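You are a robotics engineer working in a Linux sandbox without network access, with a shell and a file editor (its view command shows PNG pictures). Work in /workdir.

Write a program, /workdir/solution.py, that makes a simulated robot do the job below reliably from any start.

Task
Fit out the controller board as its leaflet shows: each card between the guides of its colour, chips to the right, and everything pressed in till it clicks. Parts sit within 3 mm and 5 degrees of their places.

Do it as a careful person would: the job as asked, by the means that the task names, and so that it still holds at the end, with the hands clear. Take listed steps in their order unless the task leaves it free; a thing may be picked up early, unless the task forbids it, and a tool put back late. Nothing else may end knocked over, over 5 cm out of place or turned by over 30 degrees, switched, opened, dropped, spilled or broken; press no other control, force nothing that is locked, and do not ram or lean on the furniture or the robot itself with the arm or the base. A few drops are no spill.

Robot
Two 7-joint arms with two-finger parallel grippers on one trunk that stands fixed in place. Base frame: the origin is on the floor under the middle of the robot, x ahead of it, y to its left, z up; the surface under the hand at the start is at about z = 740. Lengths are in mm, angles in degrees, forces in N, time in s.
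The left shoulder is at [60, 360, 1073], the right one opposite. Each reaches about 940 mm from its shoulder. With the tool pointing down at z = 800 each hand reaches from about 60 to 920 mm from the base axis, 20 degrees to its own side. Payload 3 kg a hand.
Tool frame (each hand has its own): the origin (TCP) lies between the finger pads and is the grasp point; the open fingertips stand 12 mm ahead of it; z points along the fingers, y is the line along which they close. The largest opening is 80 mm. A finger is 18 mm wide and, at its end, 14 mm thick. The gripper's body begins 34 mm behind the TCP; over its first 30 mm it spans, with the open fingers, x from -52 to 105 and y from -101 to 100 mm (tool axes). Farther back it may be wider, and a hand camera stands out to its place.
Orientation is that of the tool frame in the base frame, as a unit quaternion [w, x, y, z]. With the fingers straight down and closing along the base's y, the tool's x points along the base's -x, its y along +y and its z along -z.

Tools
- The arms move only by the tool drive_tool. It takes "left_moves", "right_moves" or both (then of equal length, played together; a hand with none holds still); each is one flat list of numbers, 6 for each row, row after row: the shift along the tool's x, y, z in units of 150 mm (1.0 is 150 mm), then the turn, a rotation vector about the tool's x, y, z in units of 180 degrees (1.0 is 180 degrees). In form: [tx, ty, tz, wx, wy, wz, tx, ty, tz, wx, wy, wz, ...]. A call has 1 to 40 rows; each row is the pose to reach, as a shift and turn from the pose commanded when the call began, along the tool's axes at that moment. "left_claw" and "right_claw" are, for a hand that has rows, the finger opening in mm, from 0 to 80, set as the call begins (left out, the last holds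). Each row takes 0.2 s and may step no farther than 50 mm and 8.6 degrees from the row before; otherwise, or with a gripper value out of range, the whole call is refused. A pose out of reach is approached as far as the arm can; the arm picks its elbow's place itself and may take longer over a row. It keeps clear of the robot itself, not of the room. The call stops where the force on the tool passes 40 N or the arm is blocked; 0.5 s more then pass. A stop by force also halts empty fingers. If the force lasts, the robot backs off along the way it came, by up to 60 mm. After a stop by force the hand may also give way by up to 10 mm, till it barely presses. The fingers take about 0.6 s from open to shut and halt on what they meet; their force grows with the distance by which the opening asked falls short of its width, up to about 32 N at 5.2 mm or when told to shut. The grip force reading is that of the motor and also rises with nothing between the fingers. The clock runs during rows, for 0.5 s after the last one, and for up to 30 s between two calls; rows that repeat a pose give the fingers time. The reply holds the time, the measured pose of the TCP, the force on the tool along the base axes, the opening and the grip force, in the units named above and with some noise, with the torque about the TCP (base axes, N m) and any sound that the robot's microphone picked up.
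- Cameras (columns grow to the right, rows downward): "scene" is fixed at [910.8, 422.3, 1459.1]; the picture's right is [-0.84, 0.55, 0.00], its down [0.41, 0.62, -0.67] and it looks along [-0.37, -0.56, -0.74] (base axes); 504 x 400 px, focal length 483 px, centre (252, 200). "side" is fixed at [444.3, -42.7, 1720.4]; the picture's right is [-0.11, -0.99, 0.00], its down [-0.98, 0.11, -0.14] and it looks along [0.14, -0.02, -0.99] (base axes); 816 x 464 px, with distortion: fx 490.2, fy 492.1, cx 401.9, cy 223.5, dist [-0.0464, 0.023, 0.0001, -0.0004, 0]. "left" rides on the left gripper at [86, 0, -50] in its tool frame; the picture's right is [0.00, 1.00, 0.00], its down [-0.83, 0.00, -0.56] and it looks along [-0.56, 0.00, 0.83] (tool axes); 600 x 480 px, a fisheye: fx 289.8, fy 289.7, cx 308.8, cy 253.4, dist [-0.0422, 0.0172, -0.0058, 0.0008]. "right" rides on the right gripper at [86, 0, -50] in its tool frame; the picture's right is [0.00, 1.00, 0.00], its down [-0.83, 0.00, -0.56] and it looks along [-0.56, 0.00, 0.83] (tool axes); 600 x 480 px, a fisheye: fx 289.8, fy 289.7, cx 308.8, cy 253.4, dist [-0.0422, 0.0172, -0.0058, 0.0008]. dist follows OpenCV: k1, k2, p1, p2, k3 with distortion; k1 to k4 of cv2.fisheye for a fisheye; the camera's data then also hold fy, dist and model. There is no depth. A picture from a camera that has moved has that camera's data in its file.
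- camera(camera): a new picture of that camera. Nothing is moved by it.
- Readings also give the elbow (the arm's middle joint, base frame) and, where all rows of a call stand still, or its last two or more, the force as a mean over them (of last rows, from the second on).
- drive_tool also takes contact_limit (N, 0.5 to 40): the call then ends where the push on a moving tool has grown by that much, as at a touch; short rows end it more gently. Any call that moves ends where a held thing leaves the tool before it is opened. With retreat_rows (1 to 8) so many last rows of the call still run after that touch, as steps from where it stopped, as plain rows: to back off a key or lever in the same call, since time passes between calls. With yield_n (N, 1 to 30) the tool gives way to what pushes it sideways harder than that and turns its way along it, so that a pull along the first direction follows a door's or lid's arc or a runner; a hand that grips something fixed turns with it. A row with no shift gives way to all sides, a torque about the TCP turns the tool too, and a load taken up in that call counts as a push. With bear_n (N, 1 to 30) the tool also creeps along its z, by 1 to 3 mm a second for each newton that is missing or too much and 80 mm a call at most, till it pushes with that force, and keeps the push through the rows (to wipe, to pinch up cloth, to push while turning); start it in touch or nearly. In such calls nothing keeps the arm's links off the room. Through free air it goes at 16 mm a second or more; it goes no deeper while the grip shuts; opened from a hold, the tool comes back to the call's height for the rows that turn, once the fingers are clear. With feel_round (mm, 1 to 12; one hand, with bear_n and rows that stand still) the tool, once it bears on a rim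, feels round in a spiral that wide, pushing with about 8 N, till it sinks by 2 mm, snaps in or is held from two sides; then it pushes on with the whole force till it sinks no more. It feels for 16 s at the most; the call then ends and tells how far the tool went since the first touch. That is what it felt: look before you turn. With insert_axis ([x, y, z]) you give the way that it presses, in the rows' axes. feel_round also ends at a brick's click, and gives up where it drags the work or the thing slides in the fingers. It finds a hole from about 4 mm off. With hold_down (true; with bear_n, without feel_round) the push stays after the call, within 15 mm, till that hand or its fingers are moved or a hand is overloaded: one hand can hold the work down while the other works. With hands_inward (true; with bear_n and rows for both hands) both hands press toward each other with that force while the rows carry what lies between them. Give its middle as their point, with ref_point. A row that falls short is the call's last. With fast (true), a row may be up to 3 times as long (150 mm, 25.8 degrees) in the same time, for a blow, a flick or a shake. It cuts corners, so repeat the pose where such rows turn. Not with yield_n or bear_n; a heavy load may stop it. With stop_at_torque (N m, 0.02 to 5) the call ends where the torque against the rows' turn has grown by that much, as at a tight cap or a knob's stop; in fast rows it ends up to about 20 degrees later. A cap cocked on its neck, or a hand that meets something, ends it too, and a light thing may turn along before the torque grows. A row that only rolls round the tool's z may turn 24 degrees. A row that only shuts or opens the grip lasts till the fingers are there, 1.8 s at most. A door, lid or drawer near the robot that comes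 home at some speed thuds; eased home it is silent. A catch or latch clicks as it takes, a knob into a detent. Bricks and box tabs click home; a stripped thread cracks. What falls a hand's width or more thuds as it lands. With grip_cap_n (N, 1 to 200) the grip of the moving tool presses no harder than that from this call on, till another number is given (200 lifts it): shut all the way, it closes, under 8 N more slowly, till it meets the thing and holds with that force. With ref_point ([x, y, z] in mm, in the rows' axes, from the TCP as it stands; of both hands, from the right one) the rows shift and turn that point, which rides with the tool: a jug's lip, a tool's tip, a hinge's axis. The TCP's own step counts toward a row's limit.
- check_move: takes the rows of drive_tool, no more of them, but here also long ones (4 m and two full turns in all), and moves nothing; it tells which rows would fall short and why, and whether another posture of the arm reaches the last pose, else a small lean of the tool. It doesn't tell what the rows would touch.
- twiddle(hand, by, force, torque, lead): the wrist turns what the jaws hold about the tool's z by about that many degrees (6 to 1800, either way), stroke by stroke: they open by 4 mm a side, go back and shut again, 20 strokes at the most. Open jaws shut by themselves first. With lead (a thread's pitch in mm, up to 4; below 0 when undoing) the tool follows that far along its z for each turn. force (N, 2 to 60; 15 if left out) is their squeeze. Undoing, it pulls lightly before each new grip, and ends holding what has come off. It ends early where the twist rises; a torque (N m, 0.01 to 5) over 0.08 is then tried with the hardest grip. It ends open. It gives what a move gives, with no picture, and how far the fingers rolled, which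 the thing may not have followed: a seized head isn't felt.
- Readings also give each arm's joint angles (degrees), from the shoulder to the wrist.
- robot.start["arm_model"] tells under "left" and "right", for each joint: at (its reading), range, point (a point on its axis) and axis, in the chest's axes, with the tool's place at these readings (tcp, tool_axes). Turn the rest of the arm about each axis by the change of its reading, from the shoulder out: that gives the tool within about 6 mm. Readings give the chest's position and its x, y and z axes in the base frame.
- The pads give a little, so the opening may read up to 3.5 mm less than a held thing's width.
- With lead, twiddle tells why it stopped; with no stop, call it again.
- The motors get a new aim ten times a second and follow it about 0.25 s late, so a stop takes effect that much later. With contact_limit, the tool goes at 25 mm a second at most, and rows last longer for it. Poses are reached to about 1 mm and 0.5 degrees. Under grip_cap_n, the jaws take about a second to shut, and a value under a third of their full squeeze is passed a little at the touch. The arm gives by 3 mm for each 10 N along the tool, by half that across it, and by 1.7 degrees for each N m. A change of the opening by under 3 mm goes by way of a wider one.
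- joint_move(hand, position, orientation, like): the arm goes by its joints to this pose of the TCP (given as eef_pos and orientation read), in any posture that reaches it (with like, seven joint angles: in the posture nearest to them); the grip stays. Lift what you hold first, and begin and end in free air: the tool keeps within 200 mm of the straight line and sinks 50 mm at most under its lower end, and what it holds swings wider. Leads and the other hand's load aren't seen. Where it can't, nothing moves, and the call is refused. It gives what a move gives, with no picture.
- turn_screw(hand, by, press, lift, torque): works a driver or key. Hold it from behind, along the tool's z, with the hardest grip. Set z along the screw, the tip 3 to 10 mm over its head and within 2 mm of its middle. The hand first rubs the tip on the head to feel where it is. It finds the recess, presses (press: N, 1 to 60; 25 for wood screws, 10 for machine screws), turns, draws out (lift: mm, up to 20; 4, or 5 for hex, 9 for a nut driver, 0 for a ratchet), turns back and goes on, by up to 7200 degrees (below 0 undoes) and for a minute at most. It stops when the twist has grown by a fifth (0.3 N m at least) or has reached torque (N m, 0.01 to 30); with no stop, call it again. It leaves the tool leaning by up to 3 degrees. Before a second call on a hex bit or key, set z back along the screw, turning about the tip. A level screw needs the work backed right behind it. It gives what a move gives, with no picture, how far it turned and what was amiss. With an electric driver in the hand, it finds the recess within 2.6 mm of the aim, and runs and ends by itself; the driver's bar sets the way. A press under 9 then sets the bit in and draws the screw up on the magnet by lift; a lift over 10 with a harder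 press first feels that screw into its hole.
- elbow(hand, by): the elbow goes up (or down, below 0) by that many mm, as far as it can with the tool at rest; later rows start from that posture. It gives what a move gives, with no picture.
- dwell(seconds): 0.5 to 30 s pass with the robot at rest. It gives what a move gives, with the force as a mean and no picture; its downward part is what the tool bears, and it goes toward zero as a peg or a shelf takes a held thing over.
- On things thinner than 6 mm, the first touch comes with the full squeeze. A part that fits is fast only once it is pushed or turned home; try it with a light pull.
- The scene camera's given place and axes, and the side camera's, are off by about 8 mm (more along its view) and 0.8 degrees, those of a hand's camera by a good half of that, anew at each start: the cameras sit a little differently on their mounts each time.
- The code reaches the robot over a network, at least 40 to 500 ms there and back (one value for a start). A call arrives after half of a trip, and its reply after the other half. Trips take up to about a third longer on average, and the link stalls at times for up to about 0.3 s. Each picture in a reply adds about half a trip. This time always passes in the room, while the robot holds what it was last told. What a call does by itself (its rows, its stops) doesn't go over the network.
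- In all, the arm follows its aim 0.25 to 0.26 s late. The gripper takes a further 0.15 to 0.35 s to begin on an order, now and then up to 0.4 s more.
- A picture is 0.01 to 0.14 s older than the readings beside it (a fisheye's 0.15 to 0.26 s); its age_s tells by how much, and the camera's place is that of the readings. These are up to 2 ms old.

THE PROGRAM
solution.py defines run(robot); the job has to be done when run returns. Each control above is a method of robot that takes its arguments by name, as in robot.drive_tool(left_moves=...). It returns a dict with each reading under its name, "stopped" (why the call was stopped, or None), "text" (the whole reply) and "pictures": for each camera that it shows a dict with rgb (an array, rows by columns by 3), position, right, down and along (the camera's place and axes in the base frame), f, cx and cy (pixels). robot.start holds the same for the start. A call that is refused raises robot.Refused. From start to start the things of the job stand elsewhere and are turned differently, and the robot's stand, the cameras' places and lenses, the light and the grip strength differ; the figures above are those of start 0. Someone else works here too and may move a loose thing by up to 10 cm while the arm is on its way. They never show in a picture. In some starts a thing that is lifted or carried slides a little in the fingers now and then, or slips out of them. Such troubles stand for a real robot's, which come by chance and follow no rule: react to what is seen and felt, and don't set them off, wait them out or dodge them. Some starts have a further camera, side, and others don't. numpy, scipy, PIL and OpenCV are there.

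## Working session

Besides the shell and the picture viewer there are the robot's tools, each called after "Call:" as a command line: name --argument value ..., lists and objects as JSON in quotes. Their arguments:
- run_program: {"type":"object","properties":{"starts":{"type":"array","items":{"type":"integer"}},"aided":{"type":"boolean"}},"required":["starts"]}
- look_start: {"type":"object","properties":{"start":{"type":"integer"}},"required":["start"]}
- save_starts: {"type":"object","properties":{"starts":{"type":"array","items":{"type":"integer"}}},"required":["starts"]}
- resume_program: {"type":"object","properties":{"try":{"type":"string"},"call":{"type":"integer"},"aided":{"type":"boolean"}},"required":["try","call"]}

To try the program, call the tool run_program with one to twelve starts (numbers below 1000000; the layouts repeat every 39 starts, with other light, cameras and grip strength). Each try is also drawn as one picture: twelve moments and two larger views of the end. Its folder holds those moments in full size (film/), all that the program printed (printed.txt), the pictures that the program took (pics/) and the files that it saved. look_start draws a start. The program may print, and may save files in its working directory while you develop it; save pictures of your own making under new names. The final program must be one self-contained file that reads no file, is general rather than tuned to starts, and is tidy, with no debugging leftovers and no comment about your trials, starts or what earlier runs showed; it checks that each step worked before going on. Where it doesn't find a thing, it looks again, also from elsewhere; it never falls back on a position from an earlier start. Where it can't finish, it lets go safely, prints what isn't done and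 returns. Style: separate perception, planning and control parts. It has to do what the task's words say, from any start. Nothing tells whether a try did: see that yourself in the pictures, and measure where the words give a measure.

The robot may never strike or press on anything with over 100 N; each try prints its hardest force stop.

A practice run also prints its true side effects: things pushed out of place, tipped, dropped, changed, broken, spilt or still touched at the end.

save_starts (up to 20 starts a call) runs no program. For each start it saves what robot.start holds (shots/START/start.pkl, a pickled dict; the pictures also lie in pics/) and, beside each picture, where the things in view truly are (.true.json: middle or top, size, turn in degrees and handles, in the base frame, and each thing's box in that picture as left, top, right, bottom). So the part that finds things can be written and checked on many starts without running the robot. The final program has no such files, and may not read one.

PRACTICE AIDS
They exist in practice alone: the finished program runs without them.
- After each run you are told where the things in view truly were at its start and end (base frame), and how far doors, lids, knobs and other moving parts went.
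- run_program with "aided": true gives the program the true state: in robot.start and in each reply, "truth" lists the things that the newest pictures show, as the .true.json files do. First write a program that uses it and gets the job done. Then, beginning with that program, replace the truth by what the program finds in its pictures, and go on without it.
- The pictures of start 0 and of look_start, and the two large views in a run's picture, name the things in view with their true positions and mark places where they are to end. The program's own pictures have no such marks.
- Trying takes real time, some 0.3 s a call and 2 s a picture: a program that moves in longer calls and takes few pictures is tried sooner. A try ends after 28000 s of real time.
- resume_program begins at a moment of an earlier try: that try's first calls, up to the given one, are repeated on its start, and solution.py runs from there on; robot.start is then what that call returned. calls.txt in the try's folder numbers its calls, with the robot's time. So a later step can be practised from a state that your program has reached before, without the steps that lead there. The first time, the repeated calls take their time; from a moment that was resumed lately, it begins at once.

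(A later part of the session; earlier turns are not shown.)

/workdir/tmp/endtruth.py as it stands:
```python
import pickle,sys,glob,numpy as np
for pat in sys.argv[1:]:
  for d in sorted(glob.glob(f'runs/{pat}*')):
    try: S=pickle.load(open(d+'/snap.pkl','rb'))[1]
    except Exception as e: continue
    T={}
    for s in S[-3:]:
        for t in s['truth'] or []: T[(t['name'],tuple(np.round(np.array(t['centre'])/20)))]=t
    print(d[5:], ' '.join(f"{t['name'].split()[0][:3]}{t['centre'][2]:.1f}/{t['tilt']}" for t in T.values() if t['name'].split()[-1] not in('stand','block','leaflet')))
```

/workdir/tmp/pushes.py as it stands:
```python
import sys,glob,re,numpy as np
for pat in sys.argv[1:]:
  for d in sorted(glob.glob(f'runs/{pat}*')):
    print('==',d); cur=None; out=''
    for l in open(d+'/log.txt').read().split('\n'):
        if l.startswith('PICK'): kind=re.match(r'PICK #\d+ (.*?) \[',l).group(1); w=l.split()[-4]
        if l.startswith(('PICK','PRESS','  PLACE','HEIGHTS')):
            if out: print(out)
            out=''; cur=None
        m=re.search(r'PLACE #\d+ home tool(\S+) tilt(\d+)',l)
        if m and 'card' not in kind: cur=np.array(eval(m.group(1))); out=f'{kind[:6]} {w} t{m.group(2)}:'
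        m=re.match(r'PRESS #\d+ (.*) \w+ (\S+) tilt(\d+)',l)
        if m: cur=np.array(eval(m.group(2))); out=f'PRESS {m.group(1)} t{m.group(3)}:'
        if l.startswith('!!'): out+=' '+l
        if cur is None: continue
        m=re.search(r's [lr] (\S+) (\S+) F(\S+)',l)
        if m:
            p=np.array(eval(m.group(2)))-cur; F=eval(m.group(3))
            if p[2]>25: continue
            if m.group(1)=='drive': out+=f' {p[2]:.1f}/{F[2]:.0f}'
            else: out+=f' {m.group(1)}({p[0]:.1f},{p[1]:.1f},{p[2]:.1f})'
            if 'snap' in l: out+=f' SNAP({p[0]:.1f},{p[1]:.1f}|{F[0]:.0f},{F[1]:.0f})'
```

Call:
run_program --starts '[624,625,626,627,628,629,630,631,633,635,636,640]' --aided true

```text
start 624: the program ran to its end; ended at 727 s after 466 calls; force stops 0; side effects: none; picture: runs/035_start624/film.png
truly, at the start (base frame, mm): white circuit card middle [558.0, 73.0, 787.0], turned -89.0 degrees; red circuit card middle [560.0, -1.0, 787.0], turned -89.0 degrees; yellow circuit card middle [556.0, 143.0, 787.0], turned -89.0 degrees; green circuit card middle [559.0, 35.0, 787.0], turned -89.0 degrees; blue circuit card middle [557.0, 107.0, 787.0], turned -89.0 degrees; relay middle [457.0, -83.0, 762.0], turned -4.0 degrees; blade fuse middle [749.0, -277.0, 744.0], turned 133.0 degrees; relay middle [438.0, 124.0, 762.0], turned 49.0 degrees; blade fuse middle [573.0, -301.0, 744.0], turned 40.0 degrees; green loop plug middle [649.0, -228.0, 759.0], turned -56.0 degrees; orange loop plug middle [659.0, -291.0, 759.0], turned -84.0 degrees; capacitor middle [403.0, -237.0, 763.0], turned 34.0 degrees; memory cell middle [483.0, -150.0, 757.0], turned 23.0 degrees; card stand middle [558.0, 75.0, 753.0], turned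 -89.0 degrees; parts block middle [575.0, -118.0, 747.0], turned -90.0 degrees; controller leaflet middle [931.0, -19.0, 873.0], turned -88.0 degrees
truly, at the end (base frame, mm): white circuit card middle [738.0, 135.0, 797.0], turned -90.0 degrees; red circuit card middle [738.0, 97.0, 797.0], turned -90.0 degrees; yellow circuit card middle [738.0, 61.0, 797.0], turned -90.0 degrees; green circuit card middle [738.0, 25.0, 797.0], turned -90.0 degrees; blue circuit card middle [738.0, -11.0, 797.0], turned -90.0 degrees; relay middle [763.0, -105.0, 777.0], turned -90.0 degrees; blade fuse middle [714.0, -105.0, 770.0], turned 90.0 degrees; relay middle [763.0, -58.0, 777.0], turned -90.0 degrees; blade fuse middle [714.0, -58.0, 770.0], turned 90.0 degrees; green loop plug middle [665.0, -50.0, 774.0], turned -90.0 degrees; orange loop plug middle [665.0, -108.0, 775.0], turned 90.0 degrees; capacitor middle [760.0, -153.0, 777.0], turned 105.0 degrees; memory cell middle [695.0, -153.0, 770.0], turned -99.0 degrees; force sensor middle [585.0, 525.0, 752.0], turned -90.0 degrees; stop button middle [665.0, 520.0, 752.0], turned -90.0 degrees; parts block middle [576.0, -119.0, 747.0], turned -90.0 degrees
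All parts have clicked home.
cpu 102 sim 727 calls 466

start 625: the program ran to its end; ended at 785 s after 500 calls; force stops 0; side effects: none; picture: runs/035_start625/film.png
truly, at the start (base frame, mm): white circuit card middle [574.0, 144.0, 787.0], turned -108.0 degrees; red circuit card middle [551.0, 74.0, 787.0], turned -108.0 degrees; yellow circuit card middle [596.0, 211.0, 787.0], turned -108.0 degrees; green circuit card middle [562.0, 108.0, 787.0], turned -108.0 degrees; blue circuit card middle [585.0, 177.0, 787.0], turned -108.0 degrees; relay middle [740.0, -292.0, 762.0], turned -79.0 degrees; blade fuse middle [627.0, -421.0, 744.0], turned -140.0 degrees; relay middle [558.0, 12.0, 762.0], turned 93.0 degrees; blade fuse middle [654.0, -319.0, 744.0], turned 83.0 degrees; green loop plug middle [453.0, -18.0, 759.0], turned 31.0 degrees; orange loop plug middle [599.0, -236.0, 759.0], turned 25.0 degrees; capacitor middle [503.0, -199.0, 763.0], turned -60.0 degrees; memory cell middle [717.0, -242.0, 757.0], turned -164.0 degrees; parts block middle [575.0, -118.0, 747.0], turned -90.0 degrees; card stand middle [574.0, 146.0, 753.0], turned -108.0 degrees
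truly, at the end (base frame, mm): white circuit card middle [738.0, 135.0, 797.0], turned -90.0 degrees; red circuit card middle [738.0, 97.0, 797.0], turned -90.0 degrees; yellow circuit card middle [738.0, 61.0, 797.0], turned -90.0 degrees; green circuit card middle [738.0, 25.0, 797.0], turned -90.0 degrees; blue circuit card middle [738.0, -11.0, 797.0], turned -90.0 degrees; relay middle [763.0, -104.0, 777.0], turned 90.0 degrees; blade fuse middle [714.0, -105.0, 770.0], turned 90.0 degrees; relay middle [763.0, -58.0, 777.0], turned 90.0 degrees; blade fuse middle [714.0, -58.0, 771.0], turned -90.0 degrees; green loop plug middle [665.0, -49.0, 774.0], turned -90.0 degrees; orange loop plug middle [665.0, -108.0, 774.0], turned -90.0 degrees; capacitor middle [760.0, -153.0, 777.0], turned -164.0 degrees; memory cell middle [695.0, -153.0, 770.0], turned 99.0 degrees; force sensor middle [585.0, 525.0, 752.0], turned -90.0 degrees; stop button middle [665.0, 520.0, 752.0], turned -90.0 degrees; parts block middle [576.0, -115.0, 747.0], turned -89.0 degrees
Trying again, as the right arm was stopped on its way.
All parts have clicked home.
cpu 113 sim 785 calls 500

start 626: the program ran to its end; ended at 745 s after 459 calls; force stops 0; side effects: none; picture: runs/035_start626/film.png
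truly, at the start (base frame, mm): white circuit card middle [555.0, 98.0, 787.0], turned -90.0 degrees; red circuit card middle [555.0, 24.0, 787.0], turned -90.0 degrees; yellow circuit card middle [555.0, 168.0, 787.0], turned -90.0 degrees; green circuit card middle [555.0, 60.0, 787.0], turned -90.0 degrees; blue circuit card middle [555.0, 132.0, 787.0], turned -90.0 degrees; relay middle [452.0, -50.0, 762.0], turned 14.0 degrees; blade fuse middle [524.0, -153.0, 744.0], turned 82.0 degrees; relay middle [521.0, -87.0, 762.0], turned 44.0 degrees; blade fuse middle [619.0, -101.0, 744.0], turned -88.0 degrees; green loop plug middle [585.0, -367.0, 759.0], turned -104.0 degrees; orange loop plug middle [630.0, -239.0, 759.0], turned 50.0 degrees; capacitor middle [760.0, -249.0, 763.0], turned -154.0 degrees; memory cell middle [676.0, -252.0, 757.0], turned -7.0 degrees; card stand middle [555.0, 100.0, 753.0], turned -90.0 degrees; parts block middle [575.0, -118.0, 747.0], turned -90.0 degrees; controller leaflet middle [931.0, -20.0, 873.0], turned -93.0 degrees
truly, at the end (base frame, mm): white circuit card middle [738.0, 134.0, 797.0], turned -90.0 degrees; red circuit card middle [738.0, 97.0, 797.0], turned -90.0 degrees; yellow circuit card middle [738.0, 61.0, 797.0], turned -90.0 degrees; green circuit card middle [738.0, 25.0, 797.0], turned -90.0 degrees; blue circuit card middle [738.0, -11.0, 797.0], turned -90.0 degrees; relay middle [763.0, -58.0, 777.0], turned -90.0 degrees; blade fuse middle [714.0, -58.0, 770.0], turned 90.0 degrees; relay middle [763.0, -105.0, 777.0], turned 90.0 degrees; blade fuse middle [714.0, -105.0, 770.0], turned 90.0 degrees; green loop plug middle [665.0, -50.0, 774.0], turned 90.0 degrees; orange loop plug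 middle [665.0, -108.0, 774.0], turned 90.0 degrees; capacitor middle [760.0, -153.0, 776.0], turned 102.0 degrees; memory cell middle [695.0, -153.0, 770.0], turned 97.0 degrees; force sensor middle [585.0, 525.0, 752.0], turned -90.0 degrees; stop button middle [665.0, 520.0, 752.0], turned -90.0 degrees; parts block middle [575.0, -119.0, 747.0], turned -90.0 degrees
All parts have clicked home.
cpu 104 sim 745 calls 459

start 627: the program ran to its end; ended at 689 s after 464 calls; force stops 0; side effects: none; picture: runs/035_start627/film.png
truly, at the start (base frame, mm): white circuit card middle [560.0, 77.0, 787.0], turned -96.0 degrees; red circuit card middle [552.0, 4.0, 787.0], turned -96.0 degrees; yellow circuit card middle [567.0, 147.0, 787.0], turned -96.0 degrees; green circuit card middle [556.0, 40.0, 787.0], turned -96.0 degrees; blue circuit card middle [564.0, 111.0, 787.0], turned -96.0 degrees; relay middle [773.0, -211.0, 750.0], turned -22.0 degrees; blade fuse middle [855.0, -265.0, 744.0], turned -83.0 degrees; relay middle [507.0, -291.0, 762.0], turned 150.0 degrees; blade fuse middle [702.0, -265.0, 744.0], turned -179.0 degrees; green loop plug middle [387.0, -134.0, 759.0], turned 67.0 degrees; orange loop plug middle [811.0, -332.0, 759.0], turned 80.0 degrees; capacitor middle [459.0, -82.0, 763.0], turned 109.0 degrees; memory cell middle [763.0, -286.0, 757.0], turned -98.0 degrees; card stand middle [560.0, 79.0, 753.0], turned -96.0 degrees; parts block middle [575.0, -119.0, 747.0], turned -90.0 degrees; force sensor middle [585.0, 525.0, 752.0], turned -90.0 degrees
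truly, at the end (base frame, mm): white circuit card middle [738.0, 134.0, 797.0], turned -90.0 degrees; red circuit card middle [738.0, 97.0, 797.0], turned -90.0 degrees; yellow circuit card middle [738.0, 61.0, 797.0], turned -90.0 degrees; green circuit card middle [738.0, 25.0, 797.0], turned -90.0 degrees; blue circuit card middle [738.0, -11.0, 797.0], turned -90.0 degrees; relay middle [763.0, -105.0, 777.0], turned -90.0 degrees; blade fuse middle [714.0, -105.0, 770.0], turned 90.0 degrees; relay middle [763.0, -59.0, 778.0], turned 90.0 degrees; blade fuse middle [714.0, -58.0, 771.0], turned 90.0 degrees; green loop plug middle [665.0, -50.0, 774.0], turned -90.0 degrees; orange loop plug middle [665.0, -108.0, 774.0], turned -90.0 degrees; capacitor middle [760.0, -153.0, 776.0], turned 132.0 degrees; memory cell middle [695.0, -153.0, 770.0], turned 164.0 degrees; force sensor middle [585.0, 525.0, 752.0], turned -90.0 degrees; stop button middle [665.0, 520.0, 752.0], turned -90.0 degrees; parts block middle [575.0, -121.0, 747.0], turned -90.0 degrees
All parts have clicked home.
cpu 111 sim 688 calls 464

start 628: the program ran to its end; ended at 832 s after 486 calls; force stops 0; side effects: none; picture: runs/035_start628/film.png
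truly, at the start (base frame, mm): white circuit card middle [575.0, 113.0, 787.0], turned -90.0 degrees; red circuit card middle [575.0, 40.0, 787.0], turned -90.0 degrees; yellow circuit card middle [575.0, 184.0, 787.0], turned -90.0 degrees; green circuit card middle [575.0, 76.0, 787.0], turned -90.0 degrees; blue circuit card middle [575.0, 148.0, 787.0], turned -90.0 degrees; relay middle [626.0, -362.0, 762.0], turned -157.0 degrees; blade fuse middle [462.0, 159.0, 744.0], turned 89.0 degrees; relay middle [749.0, -339.0, 762.0], turned -87.0 degrees; blade fuse middle [468.0, 25.0, 744.0], turned 77.0 degrees; green loop plug middle [929.0, -228.0, 759.0], turned 12.0 degrees; orange loop plug middle [508.0, -269.0, 759.0], turned -150.0 degrees; capacitor middle [489.0, -32.0, 763.0], turned 75.0 degrees; memory cell middle [429.0, -92.0, 757.0], turned 79.0 degrees; card stand middle [575.0, 115.0, 753.0], turned -90.0 degrees; parts block middle [575.0, -118.0, 747.0], turned -90.0 degrees; force sensor middle [585.0, 525.0, 752.0], turned -90.0 degrees
truly, at the end (base frame, mm): white circuit card middle [738.0, 135.0, 797.0], turned -90.0 degrees; red circuit card middle [738.0, 97.0, 797.0], turned -90.0 degrees; yellow circuit card middle [738.0, 61.0, 797.0], turned -90.0 degrees; green circuit card middle [738.0, 25.0, 797.0], turned -90.0 degrees; blue circuit card middle [738.0, -11.0, 797.0], turned -90.0 degrees; relay middle [763.0, -105.0, 777.0], turned -90.0 degrees; blade fuse middle [714.0, -105.0, 770.0], turned -90.0 degrees; relay middle [763.0, -58.0, 777.0], turned 90.0 degrees; blade fuse middle [714.0, -58.0, 770.0], turned 90.0 degrees; green loop plug middle [665.0, -50.0, 775.0], turned 90.0 degrees; orange loop plug middle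 [665.0, -108.0, 775.0], turned 90.0 degrees; capacitor middle [760.0, -153.0, 776.0], turned -5.0 degrees; memory cell middle [695.0, -153.0, 770.0], turned -58.0 degrees; force sensor middle [585.0, 525.0, 752.0], turned -90.0 degrees; stop button middle [665.0, 520.0, 752.0], turned -90.0 degrees; parts block middle [578.0, -117.0, 747.0], turned -90.0 degrees
Trying again, as the fingers did not close on the fuse as expected.
All parts have clicked home.
cpu 107 sim 832 calls 486

start 629: the program ran to its end; ended at 699 s after 484 calls; force stops 0; side effects: none; picture: runs/035_start629/film.png
truly, at the start (base frame, mm): white circuit card middle [575.0, 63.0, 787.0], turned -90.0 degrees; red circuit card middle [575.0, -11.0, 787.0], turned -90.0 degrees; yellow circuit card middle [575.0, 133.0, 787.0], turned -90.0 degrees; green circuit card middle [575.0, 25.0, 787.0], turned -90.0 degrees; blue circuit card middle [575.0, 97.0, 787.0], turned -90.0 degrees; relay middle [637.0, 275.0, 762.0], turned -71.0 degrees; blade fuse middle [667.0, -249.0, 747.0], turned 91.0 degrees; relay middle [466.0, -281.0, 762.0], turned -49.0 degrees; blade fuse middle [500.0, -183.0, 744.0], turned -85.0 degrees; green loop plug middle [635.0, -433.0, 759.0], turned 134.0 degrees; orange loop plug middle [455.0, -88.0, 759.0], turned 54.0 degrees; capacitor middle [787.0, -311.0, 763.0], turned 142.0 degrees; memory cell middle [589.0, -404.0, 757.0], turned 79.0 degrees; card stand middle [575.0, 65.0, 753.0], turned -90.0 degrees; parts block middle [575.0, -169.0, 747.0], turned -90.0 degrees
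truly, at the end (base frame, mm): white circuit card middle [738.0, 84.0, 797.0], turned -90.0 degrees; red circuit card middle [738.0, 47.0, 797.0], turned -90.0 degrees; yellow circuit card middle [738.0, 11.0, 797.0], turned -90.0 degrees; green circuit card middle [738.0, -25.0, 797.0], turned -90.0 degrees; blue circuit card middle [738.0, -61.0, 797.0], turned -90.0 degrees; relay middle [763.0, -155.0, 777.0], turned -90.0 degrees; blade fuse middle [714.0, -155.0, 770.0], turned 90.0 degrees; relay middle [763.0, -108.0, 778.0], turned -90.0 degrees; blade fuse middle [714.0, -108.0, 770.0], turned -90.0 degrees; green loop plug middle [665.0, -100.0, 774.0], turned 90.0 degrees; orange loop plug middle [664.0, -158.0, 775.0], turned -90.0 degrees; capacitor middle [760.0, -203.0, 776.0], turned -149.0 degrees; memory cell middle [695.0, -203.0, 770.0], turned 11.0 degrees; force sensor middle [585.0, 475.0, 752.0], turned -90.0 degrees; stop button middle [665.0, 470.0, 752.0], turned -90.0 degrees; parts block middle [575.0, -168.0, 747.0], turned -90.0 degrees
Trying again, as the right arm was stopped on its way.
Trying again, as something is no longer where it was.
All parts have clicked home.
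cpu 117 sim 699 calls 484

start 630: the program ran to its end; ended at 597 s after 423 calls; force stops 0; side effects: none; picture: runs/035_start630/film.png
truly, at the start (base frame, mm): white circuit card middle [564.0, 161.0, 787.0], turned -103.0 degrees; red circuit card middle [548.0, 89.0, 787.0], turned -103.0 degrees; yellow circuit card middle [580.0, 230.0, 787.0], turned -103.0 degrees; green circuit card middle [556.0, 124.0, 787.0], turned -103.0 degrees; blue circuit card middle [572.0, 195.0, 787.0], turned -103.0 degrees; relay middle [472.0, 76.0, 762.0], turned 175.0 degrees; blade fuse middle [444.0, -201.0, 744.0], turned 167.0 degrees; relay middle [689.0, -303.0, 762.0], turned -49.0 degrees; blade fuse middle [558.0, -354.0, 744.0], turned -56.0 degrees; green loop plug middle [485.0, -147.0, 759.0], turned -78.0 degrees; orange loop plug middle [602.0, 8.0, 759.0], turned 139.0 degrees; capacitor middle [595.0, -291.0, 763.0], turned -141.0 degrees; memory cell middle [678.0, -235.0, 757.0], turned -43.0 degrees; card stand middle [565.0, 163.0, 753.0], turned -103.0 degrees; parts block middle [575.0, -118.0, 747.0], turned -90.0 degrees; controller leaflet middle [925.0, -23.0, 873.0], turned -88.0 degrees
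truly, at the end (base frame, mm): white circuit card middle [738.0, 135.0, 797.0], turned -90.0 degrees; red circuit card middle [738.0, 97.0, 797.0], turned -90.0 degrees; yellow circuit card middle [738.0, 61.0, 797.0], turned -90.0 degrees; green circuit card middle [738.0, 25.0, 797.0], turned -90.0 degrees; blue circuit card middle [738.0, -11.0, 797.0], turned -90.0 degrees; relay middle [763.0, -105.0, 777.0], turned 90.0 degrees; blade fuse middle [714.0, -105.0, 770.0], turned 90.0 degrees; relay middle [763.0, -57.0, 778.0], turned -90.0 degrees; blade fuse middle [714.0, -58.0, 770.0], turned -90.0 degrees; green loop plug middle [665.0, -50.0, 774.0], turned 90.0 degrees; orange loop plug middle [665.0, -108.0, 774.0], turned 90.0 degrees; capacitor middle [760.0, -153.0, 777.0], turned 144.0 degrees; memory cell middle [695.0, -153.0, 770.0], turned -168.0 degrees; force sensor middle [585.0, 525.0, 752.0], turned -90.0 degrees; stop button middle [665.0, 520.0, 752.0], turned -90.0 degrees; parts block middle [575.0, -121.0, 747.0], turned -90.0 degrees
All parts have clicked home.
cpu 91 sim 597 calls 423

start 631: the program ran to its end; ended at 873 s after 490 calls; force stops 0; side effects: none; picture: runs/035_start631/film.png
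truly, at the start (base frame, mm): white circuit card middle [563.0, 169.0, 787.0], turned -106.0 degrees; red circuit card middle [542.0, 98.0, 787.0], turned -106.0 degrees; yellow circuit card middle [582.0, 237.0, 787.0], turned -106.0 degrees; green circuit card middle [552.0, 133.0, 787.0], turned -106.0 degrees; blue circuit card middle [572.0, 202.0, 787.0], turned -106.0 degrees; relay middle [468.0, -127.0, 762.0], turned 73.0 degrees; blade fuse middle [462.0, 21.0, 744.0], turned 112.0 degrees; relay middle [809.0, -304.0, 762.0], turned 140.0 degrees; blade fuse middle [744.0, -210.0, 746.0], turned 90.0 degrees; green loop plug middle [723.0, -265.0, 759.0], turned 90.0 degrees; orange loop plug middle [649.0, -333.0, 759.0], turned 75.0 degrees; capacitor middle [586.0, -247.0, 763.0], turned -33.0 degrees; memory cell middle [688.0, -247.0, 757.0], turned 165.0 degrees; card stand middle [563.0, 171.0, 753.0], turned -106.0 degrees; parts block middle [575.0, -119.0, 747.0], turned -90.0 degrees
truly, at the end (base frame, mm): white circuit card middle [738.0, 134.0, 797.0], turned -90.0 degrees; red circuit card middle [738.0, 97.0, 797.0], turned -90.0 degrees; yellow circuit card middle [738.0, 61.0, 797.0], turned -90.0 degrees; green circuit card middle [738.0, 25.0, 797.0], turned -90.0 degrees; blue circuit card middle [738.0, -11.0, 797.0], turned -90.0 degrees; relay middle [763.0, -105.0, 778.0], turned 90.0 degrees; blade fuse middle [714.0, -58.0, 771.0], turned -90.0 degrees; relay middle [763.0, -58.0, 777.0], turned -90.0 degrees; blade fuse middle [715.0, -105.0, 770.0], turned 90.0 degrees; green loop plug middle [665.0, -50.0, 774.0], turned 90.0 degrees; orange loop plug middle [665.0, -109.0, 774.0], turned -90.0 degrees; capacitor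 middle [760.0, -153.0, 776.0], turned 73.0 degrees; memory cell middle [695.0, -153.0, 770.0], turned 57.0 degrees; force sensor middle [585.0, 525.0, 752.0], turned -90.0 degrees; stop button middle [665.0, 520.0, 752.0], turned -90.0 degrees; card stand middle [563.0, 171.0, 753.0], turned -106.0 degrees
Trying again, as the left arm was stopped on its way.
Trying again, as the yellow card is caught on something.
All parts have clicked home.
cpu 101 sim 873 calls 490

start 633: the program ran to its end; ended at 677 s after 460 calls; force stops 0; side effects: none; picture: runs/035_start633/film.png
truly, at the start (base frame, mm): white circuit card middle [554.0, 118.0, 787.0], turned -90.0 degrees; red circuit card middle [555.0, 44.0, 787.0], turned -90.0 degrees; yellow circuit card middle [554.0, 188.0, 787.0], turned -90.0 degrees; green circuit card middle [555.0, 80.0, 787.0], turned -90.0 degrees; blue circuit card middle [554.0, 152.0, 787.0], turned -90.0 degrees; relay middle [447.0, 232.0, 762.0], turned 114.0 degrees; blade fuse middle [566.0, -352.0, 744.0], turned -86.0 degrees; relay middle [491.0, -120.0, 762.0], turned 22.0 degrees; blade fuse middle [528.0, -15.0, 744.0], turned 144.0 degrees; green loop plug middle [462.0, -34.0, 759.0], turned 21.0 degrees; orange loop plug middle [504.0, -208.0, 759.0], turned 79.0 degrees; capacitor middle [811.0, -273.0, 763.0], turned 150.0 degrees; memory cell middle [662.0, -251.0, 757.0], turned 4.0 degrees; card stand middle [554.0, 120.0, 753.0], turned -90.0 degrees; parts block middle [575.0, -118.0, 747.0], turned -90.0 degrees; controller leaflet middle [920.0, 71.0, 873.0], turned -90.0 degrees
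truly, at the end (base frame, mm): white circuit card middle [738.0, 135.0, 797.0], turned -90.0 degrees; red circuit card middle [738.0, 97.0, 797.0], turned -90.0 degrees; yellow circuit card middle [738.0, 61.0, 797.0], turned -90.0 degrees; green circuit card middle [738.0, 25.0, 797.0], turned -90.0 degrees; blue circuit card middle [738.0, -11.0, 797.0], turned -90.0 degrees; relay middle [763.0, -105.0, 778.0], turned -90.0 degrees; blade fuse middle [714.0, -58.0, 770.0], turned -90.0 degrees; relay middle [763.0, -57.0, 777.0], turned 90.0 degrees; blade fuse middle [714.0, -105.0, 770.0], turned 90.0 degrees; green loop plug middle [665.0, -50.0, 774.0], turned -90.0 degrees; orange loop plug middle [665.0, -107.0, 774.0], turned -90.0 degrees; capacitor middle [760.0, -153.0, 776.0], turned -166.0 degrees; memory cell middle [695.0, -153.0, 770.0], turned -123.0 degrees; force sensor middle [585.0, 525.0, 752.0], turned -90.0 degrees; stop button middle [665.0, 520.0, 752.0], turned -90.0 degrees; parts block middle [575.0, -118.0, 747.0], turned -90.0 degrees
All parts have clicked home.
cpu 107 sim 677 calls 460

start 635: the program ran to its end; ended at 718 s after 470 calls; force stops 0; side effects: none; picture: runs/035_start635/film.png
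truly, at the start (base frame, mm): white circuit card middle [556.0, 146.0, 787.0], turned -89.0 degrees; red circuit card middle [557.0, 73.0, 787.0], turned -89.0 degrees; yellow circuit card middle [554.0, 217.0, 787.0], turned -89.0 degrees; green circuit card middle [557.0, 109.0, 787.0], turned -89.0 degrees; blue circuit card middle [555.0, 181.0, 787.0], turned -89.0 degrees; relay middle [516.0, -71.0, 762.0], turned -149.0 degrees; blade fuse middle [589.0, -247.0, 744.0], turned 101.0 degrees; relay middle [719.0, 269.0, 762.0], turned 177.0 degrees; blade fuse middle [625.0, 3.0, 747.0], turned 0.0 degrees; green loop plug middle [480.0, -138.0, 759.0], turned 174.0 degrees; orange loop plug middle [544.0, 15.0, 759.0], turned 85.0 degrees; capacitor middle [648.0, -270.0, 763.0], turned 40.0 degrees; memory cell middle [490.0, -247.0, 757.0], turned -7.0 degrees; card stand middle [556.0, 148.0, 753.0], turned -89.0 degrees; controller leaflet middle [932.0, -27.0, 873.0], turned -91.0 degrees; parts block middle [575.0, -119.0, 747.0], turned -90.0 degrees
truly, at the end (base frame, mm): white circuit card middle [738.0, 134.0, 797.0], turned -90.0 degrees; red circuit card middle [738.0, 97.0, 797.0], turned -90.0 degrees; yellow circuit card middle [738.0, 61.0, 797.0], turned -90.0 degrees; green circuit card middle [738.0, 25.0, 797.0], turned -90.0 degrees; blue circuit card middle [738.0, -11.0, 797.0], turned -90.0 degrees; relay middle [763.0, -58.0, 777.0], turned 90.0 degrees; blade fuse middle [714.0, -58.0, 770.0], turned 90.0 degrees; relay middle [763.0, -105.0, 777.0], turned 90.0 degrees; blade fuse middle [714.0, -105.0, 770.0], turned 90.0 degrees; green loop plug middle [665.0, -50.0, 774.0], turned 90.0 degrees; orange loop plug middle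 [665.0, -108.0, 774.0], turned 90.0 degrees; capacitor middle [760.0, -153.0, 776.0], turned -138.0 degrees; memory cell middle [695.0, -153.0, 770.0], turned -153.0 degrees; force sensor middle [585.0, 525.0, 752.0], turned -90.0 degrees; stop button middle [665.0, 520.0, 752.0], turned -90.0 degrees; parts block middle [575.0, -119.0, 747.0], turned -90.0 degrees
All parts have clicked home.
cpu 100 sim 718 calls 469

start 636: the program ran to its end; ended at 809 s after 543 calls; force stops 0; side effects: none; picture: runs/035_start636/film.png
truly, at the start (base frame, mm): white circuit card middle [528.0, 132.0, 787.0], turned -97.0 degrees; red circuit card middle [519.0, 59.0, 787.0], turned -97.0 degrees; yellow circuit card middle [536.0, 202.0, 787.0], turned -97.0 degrees; green circuit card middle [523.0, 95.0, 787.0], turned -97.0 degrees; blue circuit card middle [532.0, 166.0, 787.0], turned -97.0 degrees; relay middle [460.0, 10.0, 762.0], turned -103.0 degrees; blade fuse middle [688.0, -190.0, 749.0], turned 90.0 degrees; relay middle [446.0, -225.0, 762.0], turned -59.0 degrees; blade fuse middle [636.0, -22.0, 750.0], turned 8.0 degrees; green loop plug middle [718.0, -308.0, 759.0], turned 9.0 degrees; orange loop plug middle [595.0, -230.0, 759.0], turned -129.0 degrees; capacitor middle [764.0, -372.0, 763.0], turned 68.0 degrees; memory cell middle [571.0, -270.0, 757.0], turned 94.0 degrees; card stand middle [528.0, 134.0, 753.0], turned -97.0 degrees; parts block middle [575.0, -119.0, 747.0], turned -90.0 degrees; controller leaflet middle [932.0, -26.0, 873.0], turned -93.0 degrees
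truly, at the end (base frame, mm): white circuit card middle [738.0, 134.0, 797.0], turned -90.0 degrees; red circuit card middle [738.0, 97.0, 797.0], turned -90.0 degrees; yellow circuit card middle [738.0, 61.0, 797.0], turned -90.0 degrees; green circuit card middle [738.0, 25.0, 797.0], turned -90.0 degrees; blue circuit card middle [738.0, -11.0, 797.0], turned -90.0 degrees; relay middle [763.0, -105.0, 777.0], turned 90.0 degrees; blade fuse middle [715.0, -58.0, 771.0], turned 90.0 degrees; relay middle [763.0, -58.0, 778.0], turned -90.0 degrees; blade fuse middle [714.0, -105.0, 770.0], turned 90.0 degrees; green loop plug middle [665.0, -50.0, 774.0], turned -90.0 degrees; orange loop plug middle [665.0, -108.0, 775.0], turned -90.0 degrees; capacitor middle [760.0, -153.0, 776.0], turned 160.0 degrees; memory cell middle [695.0, -153.0, 770.0], turned -36.0 degrees; force sensor middle [585.0, 525.0, 752.0], turned -90.0 degrees; stop button middle [665.0, 520.0, 752.0], turned -90.0 degrees; parts block middle [575.0, -120.0, 747.0], turned -90.0 degrees
Trying again, as the right arm was stopped on its way.
All parts have clicked home.
cpu 134 sim 809 calls 543

start 640: the program ran to its end; ended at 580 s after 413 calls; force stops 0; side effects: none; picture: runs/035_start640/film.png
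truly, at the start (base frame, mm): white circuit card middle [563.0, 168.0, 787.0], turned -95.0 degrees; red circuit card middle [557.0, 95.0, 787.0], turned -95.0 degrees; yellow circuit card middle [568.0, 238.0, 787.0], turned -95.0 degrees; green circuit card middle [560.0, 130.0, 787.0], turned -95.0 degrees; blue circuit card middle [565.0, 202.0, 787.0], turned -95.0 degrees; relay middle [449.0, -43.0, 762.0], turned -163.0 degrees; blade fuse middle [628.0, -241.0, 744.0], turned 178.0 degrees; relay middle [476.0, 95.0, 762.0], turned -15.0 degrees; blade fuse middle [457.0, -263.0, 744.0], turned 166.0 degrees; green loop plug middle [636.0, -306.0, 759.0], turned 65.0 degrees; orange loop plug middle [788.0, -265.0, 759.0], turned 45.0 degrees; capacitor middle [458.0, -177.0, 763.0], turned 63.0 degrees; memory cell middle [565.0, -229.0, 757.0], turned -120.0 degrees; parts block middle [575.0, -118.0, 747.0], turned -90.0 degrees; card stand middle [563.0, 170.0, 753.0], turned -95.0 degrees
truly, at the end (base frame, mm): white circuit card middle [738.0, 135.0, 797.0], turned -90.0 degrees; red circuit card middle [738.0, 97.0, 797.0], turned -90.0 degrees; yellow circuit card middle [738.0, 61.0, 797.0], turned -90.0 degrees; green circuit card middle [738.0, 25.0, 797.0], turned -90.0 degrees; blue circuit card middle [738.0, -11.0, 797.0], turned -90.0 degrees; relay middle [763.0, -58.0, 777.0], turned 90.0 degrees; blade fuse middle [714.0, -58.0, 771.0], turned -90.0 degrees; relay middle [763.0, -105.0, 777.0], turned -90.0 degrees; blade fuse middle [714.0, -105.0, 770.0], turned 90.0 degrees; green loop plug middle [665.0, -50.0, 775.0], turned -90.0 degrees; orange loop plug middle [665.0, -108.0, 774.0], turned 90.0 degrees; capacitor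 middle [760.0, -153.0, 776.0], turned 106.0 degrees; memory cell middle [695.0, -153.0, 770.0], turned 50.0 degrees; force sensor middle [585.0, 525.0, 752.0], turned -90.0 degrees; stop button middle [665.0, 520.0, 752.0], turned -90.0 degrees; card stand middle [563.0, 170.0, 753.0], turned -95.0 degrees
All parts have clicked home.
cpu 91 sim 580 calls 413
```

```bash
cd /workdir; python tmp/endtruth.py 035 | cut -c1-220; grep -h -B4 -A3 '^!!' runs/035_*/log.txt | cut -c1-170
```

```text
035_start624 whi797.0/0 red797.0/0 yel797.0/0 gre797.0/0 blu797.0/0 rel777.0/0 bla770.0/0 rel777.0/0 bla770.0/1 gre774.0/0 ora775.0/0 cap777.0/0 mem770.0/0
035_start625 whi797.0/0 red797.0/0 yel797.0/0 gre797.0/0 blu797.0/0 rel777.0/1 bla770.0/1 rel777.0/0 bla771.0/0 gre774.0/0 ora774.0/0 cap777.0/0 mem770.0/0
035_start626 whi797.0/0 red797.0/0 yel797.0/0 gre797.0/0 blu797.0/0 rel777.0/1 bla770.0/0 rel777.0/0 bla770.0/0 gre774.0/0 ora774.0/0 cap776.0/0 mem770.0/0
035_start627 whi797.0/0 red797.0/0 yel797.0/0 gre797.0/0 blu797.0/0 rel777.0/0 bla770.0/0 rel778.0/2 bla771.0/1 gre774.0/0 ora774.0/1 cap776.0/1 mem770.0/0
035_start628 whi797.0/0 red797.0/0 yel797.0/0 gre797.0/0 blu797.0/0 rel777.0/0 bla770.0/0 rel777.0/0 bla770.0/0 gre775.0/1 ora775.0/0 cap776.0/0 mem770.0/0
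035_start629 whi797.0/0 red797.0/0 yel797.0/0 gre797.0/0 blu797.0/0 rel777.0/1 bla770.0/0 rel778.0/1 bla770.0/0 gre774.0/0 ora775.0/2 cap776.0/0 mem770.0/0
035_start630 whi797.0/0 red797.0/0 yel797.0/0 gre797.0/0 blu797.0/0 rel777.0/0 bla770.0/0 rel778.0/1 bla770.0/0 gre774.0/0 ora774.0/0 cap777.0/0 mem770.0/0
035_start631 whi797.0/0 red797.0/0 yel797.0/0 gre797.0/0 blu797.0/0 rel778.0/1 bla771.0/0 rel777.0/1 bla770.0/1 gre774.0/0 ora774.0/1 cap776.0/0 mem770.0/0
035_start633 whi797.0/0 red797.0/0 yel797.0/0 gre797.0/0 blu797.0/0 rel778.0/0 bla770.0/0 rel777.0/1 bla770.0/0 gre774.0/0 ora774.0/0 cap776.0/0 mem770.0/0
035_start635 whi797.0/0 red797.0/0 yel797.0/0 gre797.0/0 blu797.0/0 rel777.0/1 bla770.0/0 rel777.0/1 bla770.0/0 gre774.0/0 ora774.0/0 cap776.0/1 mem770.0/0
035_start636 whi797.0/0 red797.0/0 yel797.0/0 gre797.0/0 blu797.0/0 rel777.0/1 bla771.0/4 rel778.0/1 bla770.0/0 gre774.0/2 ora775.0/0 cap776.0/0 mem770.0/0
035_start640 whi797.0/0 red797.0/0 yel797.0/0 gre797.0/0 blu797.0/0 rel777.0/1 bla771.0/0 rel777.0/1 bla770.0/0 gre775.0/0 ora774.0/0 cap776.0/0 mem770.0/0
    #234 374s r grope4 [506.8,-197.3,776.2] F[-0.2,-0.2,-0.5] w44.2 
    #235 376s r drive [506.7,-197.4,776.1] F[0.2,-0.8,1.1] w29.4 
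    #236 378s r grope2.5 [506.,-197.9,804.2] F[-0.7,0.1,-0.4] w29.4 
    #238 381s r joint [505.9,-197.8,836.9] F[-0.1,-0.3,-0.4] w0.1 the held thing left the tool; the commanded pose i
!! #238 the right arm was stopped on its way
    #240 383s r drive [506.,-197.5,837.] F[1.2,-0.6,-0.3] w0.1 
SEEK v31-34 [('capacitor', '[499.3,-192.2,763.] up1.00')] lost []
PICK #254 capacitor [499.3,-192.2,763.] right w30 open44 tilt5 cost4.8
--
    v32 track fuse [1.,0.5,-0.] [-0.,0.,0.] g0.85
    #258 433s r grope4 [462.2,169.5,755.5] F[-0.6,0.8,-0.6] w43.3 
    #259 434s r drive [462.4,169.4,755.6] F[-0.2,0.3,0.4] w0.3 
    #260 436s r drive [462.3,169.4,755.6] F[0.,-0.6,0.2] w43.5 
!! #260 the fingers did not close on the fuse as expected
SEEK v33-36 [('fuse', '[471.7,253.1,744.5] up-0.00')] lost []
PICK #277 fuse [468.2,30.3,744.5] right w29 open43 tilt30 cost20.1
    #280 482s r drive [400.,-390.1,1040.2] F[0.1,-0.2,0.7] w43.5 
--
    #244 366s r drive [786.5,-309.4,776.2] F[-0.4,-1.1,0.3] w29.0 
    #245 369s r grope2.5 [786.1,-310.4,803.7] F[0.9,-0.4,-0.7] w29.0 
  PLACE #247 home tool[759.4,-202.8,789.2] tilt5 rel44
    #248 373s r joint [779.,-273.7,885.7] F[0.7,0.,0.9] w0.1 heard: thud the held thing left the tool; the commanded pose i
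!! #248 the right arm was stopped on its way
    #250 375s r drive [779.5,-274.1,885.5] F[0.6,-0.5,-0.8] w0.1 
SEEK v33-36 [('capacitor', '[603.2,-350.6,755.] up-0.00')] lost []
PICK #262 capacitor [603.2,-350.6,755.] right w30 open44 tilt30 cost7.6
    #263 396s r drive [750.9,-258.6,892.9] F[-0.7,-0.4,0.4] w43.9 
    v37 track capacitor [3.1,-11.5,0.] [0.,0.6,-0.] g-1.00
    v37 LOST ['capacitor']
!! #266 something is no longer where it was
SEEK v38-41 [('capacitor', '[603.,-351.1,755.4] up0.02')] lost []
PICK #279 capacitor [603.,-351.1,755.4] right w30 open44 tilt44 cost7.3
    #280 422s r drive [578.,-345.4,892.4] F[0.2,-0.6,-0.3] w43.9 
--
    #87 175s l grope4 [582.1,237.1,829.9] F[0.1,-0.8,0.1] w21.6 
    #88 177s l drive [582.2,237.2,830.1] F[-0.1,0.8,0.1] w12.6 
    #90 180s l grope2.5 [584.8,240.8,857.7] F[0.7,0.3,-1.2] w12.6 
    #92 183s l joint [584.7,240.5,899.1] F[-0.7,0.1,0.5] w0.0 the held thing left the tool; the commanded pose i
!! #92 the left arm was stopped on its way
    #94 186s l drive [584.6,240.5,898.4] F[-0.2,0.2,0.3] w0.0 
SEEK v19-22 [('yellow card', '[581.5,237.1,821.4] up1.00')] lost []
PICK #107 yellow card [581.5,237.1,821.4] left w13 open22 tilt3 cost7.9
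--
    #113 220s l grope4 [581.8,236.5,830.4] F[0.7,-0.7,-0.1] w21.8 
    #114 221s l drive [581.9,236.5,830.6] F[0.2,0.3,0.6] w12.5 
    #116 224s l grope2.5 [583.2,240.7,839.] F[-0.1,-1.6,-1.] w12.5 the force on the tool changed by as much as was as
    #118 227s l drive [583.7,240.6,830.9] F[0.4,0.3,1.] w22.5 
!! #118 the yellow card is caught on something
SEEK v24-27 [('yellow card', '[581.9,237.1,821.4] up1.00')] lost []
PICK #132 yellow card [581.9,237.1,821.4] right w13 open22 tilt10 cost8.3
    #135 262s r drive [399.9,-389.7,1040.1] F[-0.8,-0.4,-0.2] w21.9 
--
    #179 288s l grope4 [721.9,268.9,789.5] F[-0.2,-0.2,0.4] w42.3 
    #180 289s l drive [721.8,268.9,789.6] F[0.5,0.2,0.7] w27.1 
    #181 292s l grope2.5 [721.7,268.4,816.8] F[-0.3,-0.4,-0.3] w27.1 
  PLACE #183 home tool[762.6,-108.6,804.6] tilt35 rel42
!! #184 the left arm refused a move: it found no way there; nothing moved
!! halving [19.3,43.3,-0.9,87.6,8.5,25.1,-29.2] [25.6,58.8,5.7,52.,31.7,55.9,102.8]
    v27 TRUE [-0.4,0.2,0.2] tilt 1 vs 0
    #191 309s l grope3 [763.3,-107.9,812.4] F[0.7,-0.1,0.] w27.0 the force on the tool changed by as much as was as
    #192 310s l drive [763.2,-107.7,812.4] F[0.1,-2.,2.6] w27.0 
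--
    #155 242s r grope4 [460.3,10.,779.5] F[0.5,-0.6,-0.4] w42.2 
    #156 243s r drive [460.4,9.8,779.4] F[-0.2,-0.2,0.4] w27.4 
    #157 246s r grope2.5 [460.4,9.2,807.8] F[0.1,-0.5,-1.] w27.4 
    #159 248s r joint [460.6,9.6,886.7] F[0.3,-0.1,-0.8] w0.1 the held thing left the tool; the commanded pose i
!! #159 the right arm was stopped on its way
    #161 250s r drive [460.7,9.6,886.7] F[-0.4,-0.3,-1.1] w0.1 
SEEK v25-28 [('relay', '[533.8,8.2,754.] up-0.00')] lost []
PICK #173 relay [446.9,-225.9,767.5] right w28 open42 tilt15 cost5.6
```

```bash
cd /workdir; grep -n "PICK\|PLACE\|PRESS\|TRUE\|inhand\|snap" runs/035_start636/log.txt | sed -n '/capacitor/,$p' | cut -c1-170; python tmp/pushes.py 035_start636 | cut -c1-200; sed -n '/def slide/,/def /p;/def rules_out/,/def /p' src/g_scene.py
```

```text
147:PICK #295 capacitor [765.2,-374.,763.] right w30 open44 tilt0 cost4.7
153:  PLACE #305 home tool[759.1,-154.3,789.1] tilt0 rel44
154:    v41 TRUE [1.,-0.3,-0.4] tilt 1 vs 0
161:    #316 490s r drive [759.,-153.5,789.1] F[-0.2,0.6,8.7] w29.4 heard: snap 
164:PICK #320 fuse [687.9,-195.7,747.8] right w29 open43 tilt3 cost30.3
170:  PLACE #330 table tool[550.,-362.4,754.5] tilt15 rel43
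171:    v43 TRUE [-0.2,-0.1,-0.5] tilt 90 vs 90
172:    v43 inhand [0.,0.,0.]
173:    v44 TRUE [0.4,-0.3,0.3] tilt 90 vs 90
174:    v44 inhand [0.,0.,0.]
177:PICK #343 fuse [550.,-360.,744.5] right w29 open43 tilt50 cost22.7
183:  PLACE #355 slot tool[576.3,-194.,775.4] tilt40 rel43
184:    v46 TRUE [-0.,0.5,-0.1] tilt 0 vs 0
185:    v46 inhand [0.,0.,0.]
187:    v47 TRUE [0.1,0.8,-0.1] tilt 0 vs 0
188:    v47 inhand [-1.3,0.,1.1]
194:PICK #372 fuse [575.4,-182.,765.] left w9 open23 tilt40 cost9.2
200:  PLACE #385 home tool[708.8,-57.6,788.4] tilt40 rel18
201:    v49 TRUE [-3.3,0.3,2.5] tilt 4 vs 0
208:    #396 610s l drive [709.,-57.8,792.9] F[0.5,1.6,11.5] w8.1 heard: snap 
211:PICK #400 fuse [632.5,-23.1,748.2] left w29 open43 tilt8 cost30.0
217:  PLACE #411 table tool[421.6,-88.4,755.6] tilt15 rel43
218:    v51 TRUE [1.3,-0.1,-0.9] tilt 90 vs 90
219:    v51 inhand [0.4,0.,0.1]
220:    v52 TRUE [1.5,0.,-0.9] tilt 90 vs 90
221:    v52 inhand [0.,0.,0.]
224:PICK #422 fuse [420.,-90.,744.5] right w29 open43 tilt50 cost22.1
230:  PLACE #433 slot tool[575.4,-193.3,776.1] tilt40 rel43
231:    v54 TRUE [-0.1,0.5,-0.1] tilt 1 vs 0
232:    v54 inhand [0.,0.,0.]
234:    v55 TRUE [0.1,0.6,0.1] tilt 1 vs 0
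235:    v55 inhand [0.,0.,0.]
244:PICK #452 fuse [575.2,-182.2,765.] left w9 open23 tilt40 cost8.6
250:  PLACE #465 home tool[708.8,-104.6,788.] tilt40 rel18
251:    v57 TRUE [0.1,-0.1,-0.] tilt 0 vs 0
258:    #476 721s l drive [707.9,-105.,788.] F[1.3,-1.3,10.1] w8.3 heard: snap 
261:PICK #480 orange plug [595.1,-230.3,759.5] right w14 open28 tilt0 cost4.9
267:  PLACE #492 home tool[665.7,-108.,784.] tilt0 rel23
268:    v59 TRUE [0.4,0.4,2.] tilt 0 vs 0
275:    #503 754s r drive [664.8,-108.3,786.9] F[-1.7,2.6,10.9] w12.6 heard: snap 
278:PICK #507 green plug [719.,-309.,759.5] right w14 open28 tilt15 cost5.4
284:  PLACE #517 home tool[665.7,-51.,785.1] tilt15 rel23
285:    v61 TRUE [-0.7,0.5,0.2] tilt 0 vs 0
292:    #528 786s r drive [664.7,-51.6,785.2] F[-0.8,-1.8,9.6] w13.1 heard: snap 
== runs/035_start636
 !! #159 the right arm was stopped on its way
relay w28 t15: grope3(0.5,-0.8,9.6) 9.3/5 8.7/6 8.7/11 5.3/10 4.8/12 1.1/11 SNAP(-0.1,-0.9|-3,-1) 0.7/-0 0.2/0
relay w28 t10: grope3(0.2,-0.4,9.2) 9.2/3 9.1/9 8.6/12 4.8/10 4.3/13 3.7/15 -0.1/14 SNAP(-0.8,-0.7|-2,-0) -0.1/3 -0.4/1
memory w17 t5: grope3(-0.4,0.3,9.1) 9.0/3 3.1/-2 2.6/0 0.1/3 SNAP(-0.7,-0.5|-2,-2) 0.1/0 -0.1/0
capaci w30 t0: grope3(0.1,0.9,7.6) 7.1/3 6.5/3 5.1/6 4.4/10 3.6/13 0.0/9 SNAP(-0.1,0.8|-0,1) -0.2/-0 0.3/0
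fuse w9 t40: grope3(0.0,-0.4,13.2) 12.7/4 10.5/4 9.0/7 8.4/10 6.1/9 4.5/12 SNAP(0.2,-0.2|0,2) 4.5/-0 4.5/0
fuse w9 t40: grope3(-1.1,-0.5,8.1) 7.9/3 6.4/4 5.4/7 4.4/9 3.7/12 0.0/10 SNAP(-0.9,-0.4|1,-1) 0.0/1 -0.1/0
orange w14 t0: grope3(-0.8,-1.1,10.8) 10.6/1 9.8/5 7.7/5 6.3/9 5.7/12 2.9/11 SNAP(-0.9,-0.3|-2,3) 2.8/-1 4.1/0
green  w14 t15: grope3(-0.5,0.2,8.8) 8.5/6 8.3/8 4.9/7 4.4/11 3.8/13 0.1/10 SNAP(-1.0,-0.6|-1,-2) 0.1/2 0.2/-0
    def slide(self, view, shape, tool, grip, first_down):
        """How far a held part has slid sideways of the plumb line, along the tool's axes.

        It slides with gravity, as that pulled when the part was taken or as it pulls now.
        """
        edges, down = Edges(view, shape, tool @ inverse(grip), self.solids(), 28), -tool[2, :3]
        if not edges.enough:
            return np.zeros(3)
        amounts, rates = grid(*[np.arange(0, 8.5, 0.35)] * 2), edges.rates(tool).T
        slides = amounts @ [first_down, down] * [1, 0, 1]
        play = grid((-0.4, 0, 0.4), (-0.5, 0, 0.5), (-0.4, 0, 0.4), [0], (-1.5, 0, 1.5), [0]) @ rates
        support = np.max([edges.support(slides @ rates[:3] + offsets) for offsets in play], 0)
        best = slides[(support - 0.15 * amounts.sum(1) - 0.5 * (amounts > 0).sum(1)).argmax()]
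        return (best - best @ down * down) * [1, 0, 1]

    def rules_out(self, view, shape, pose):
    def rules_out(self, view, shape, pose):
        """Whether the view clearly shows that a held part is not in this pose."""
        gain, area = agreement([view], shape, pose, self.solids())
        return gain < -0.2 and area > 150

    def heights(self, views):
```

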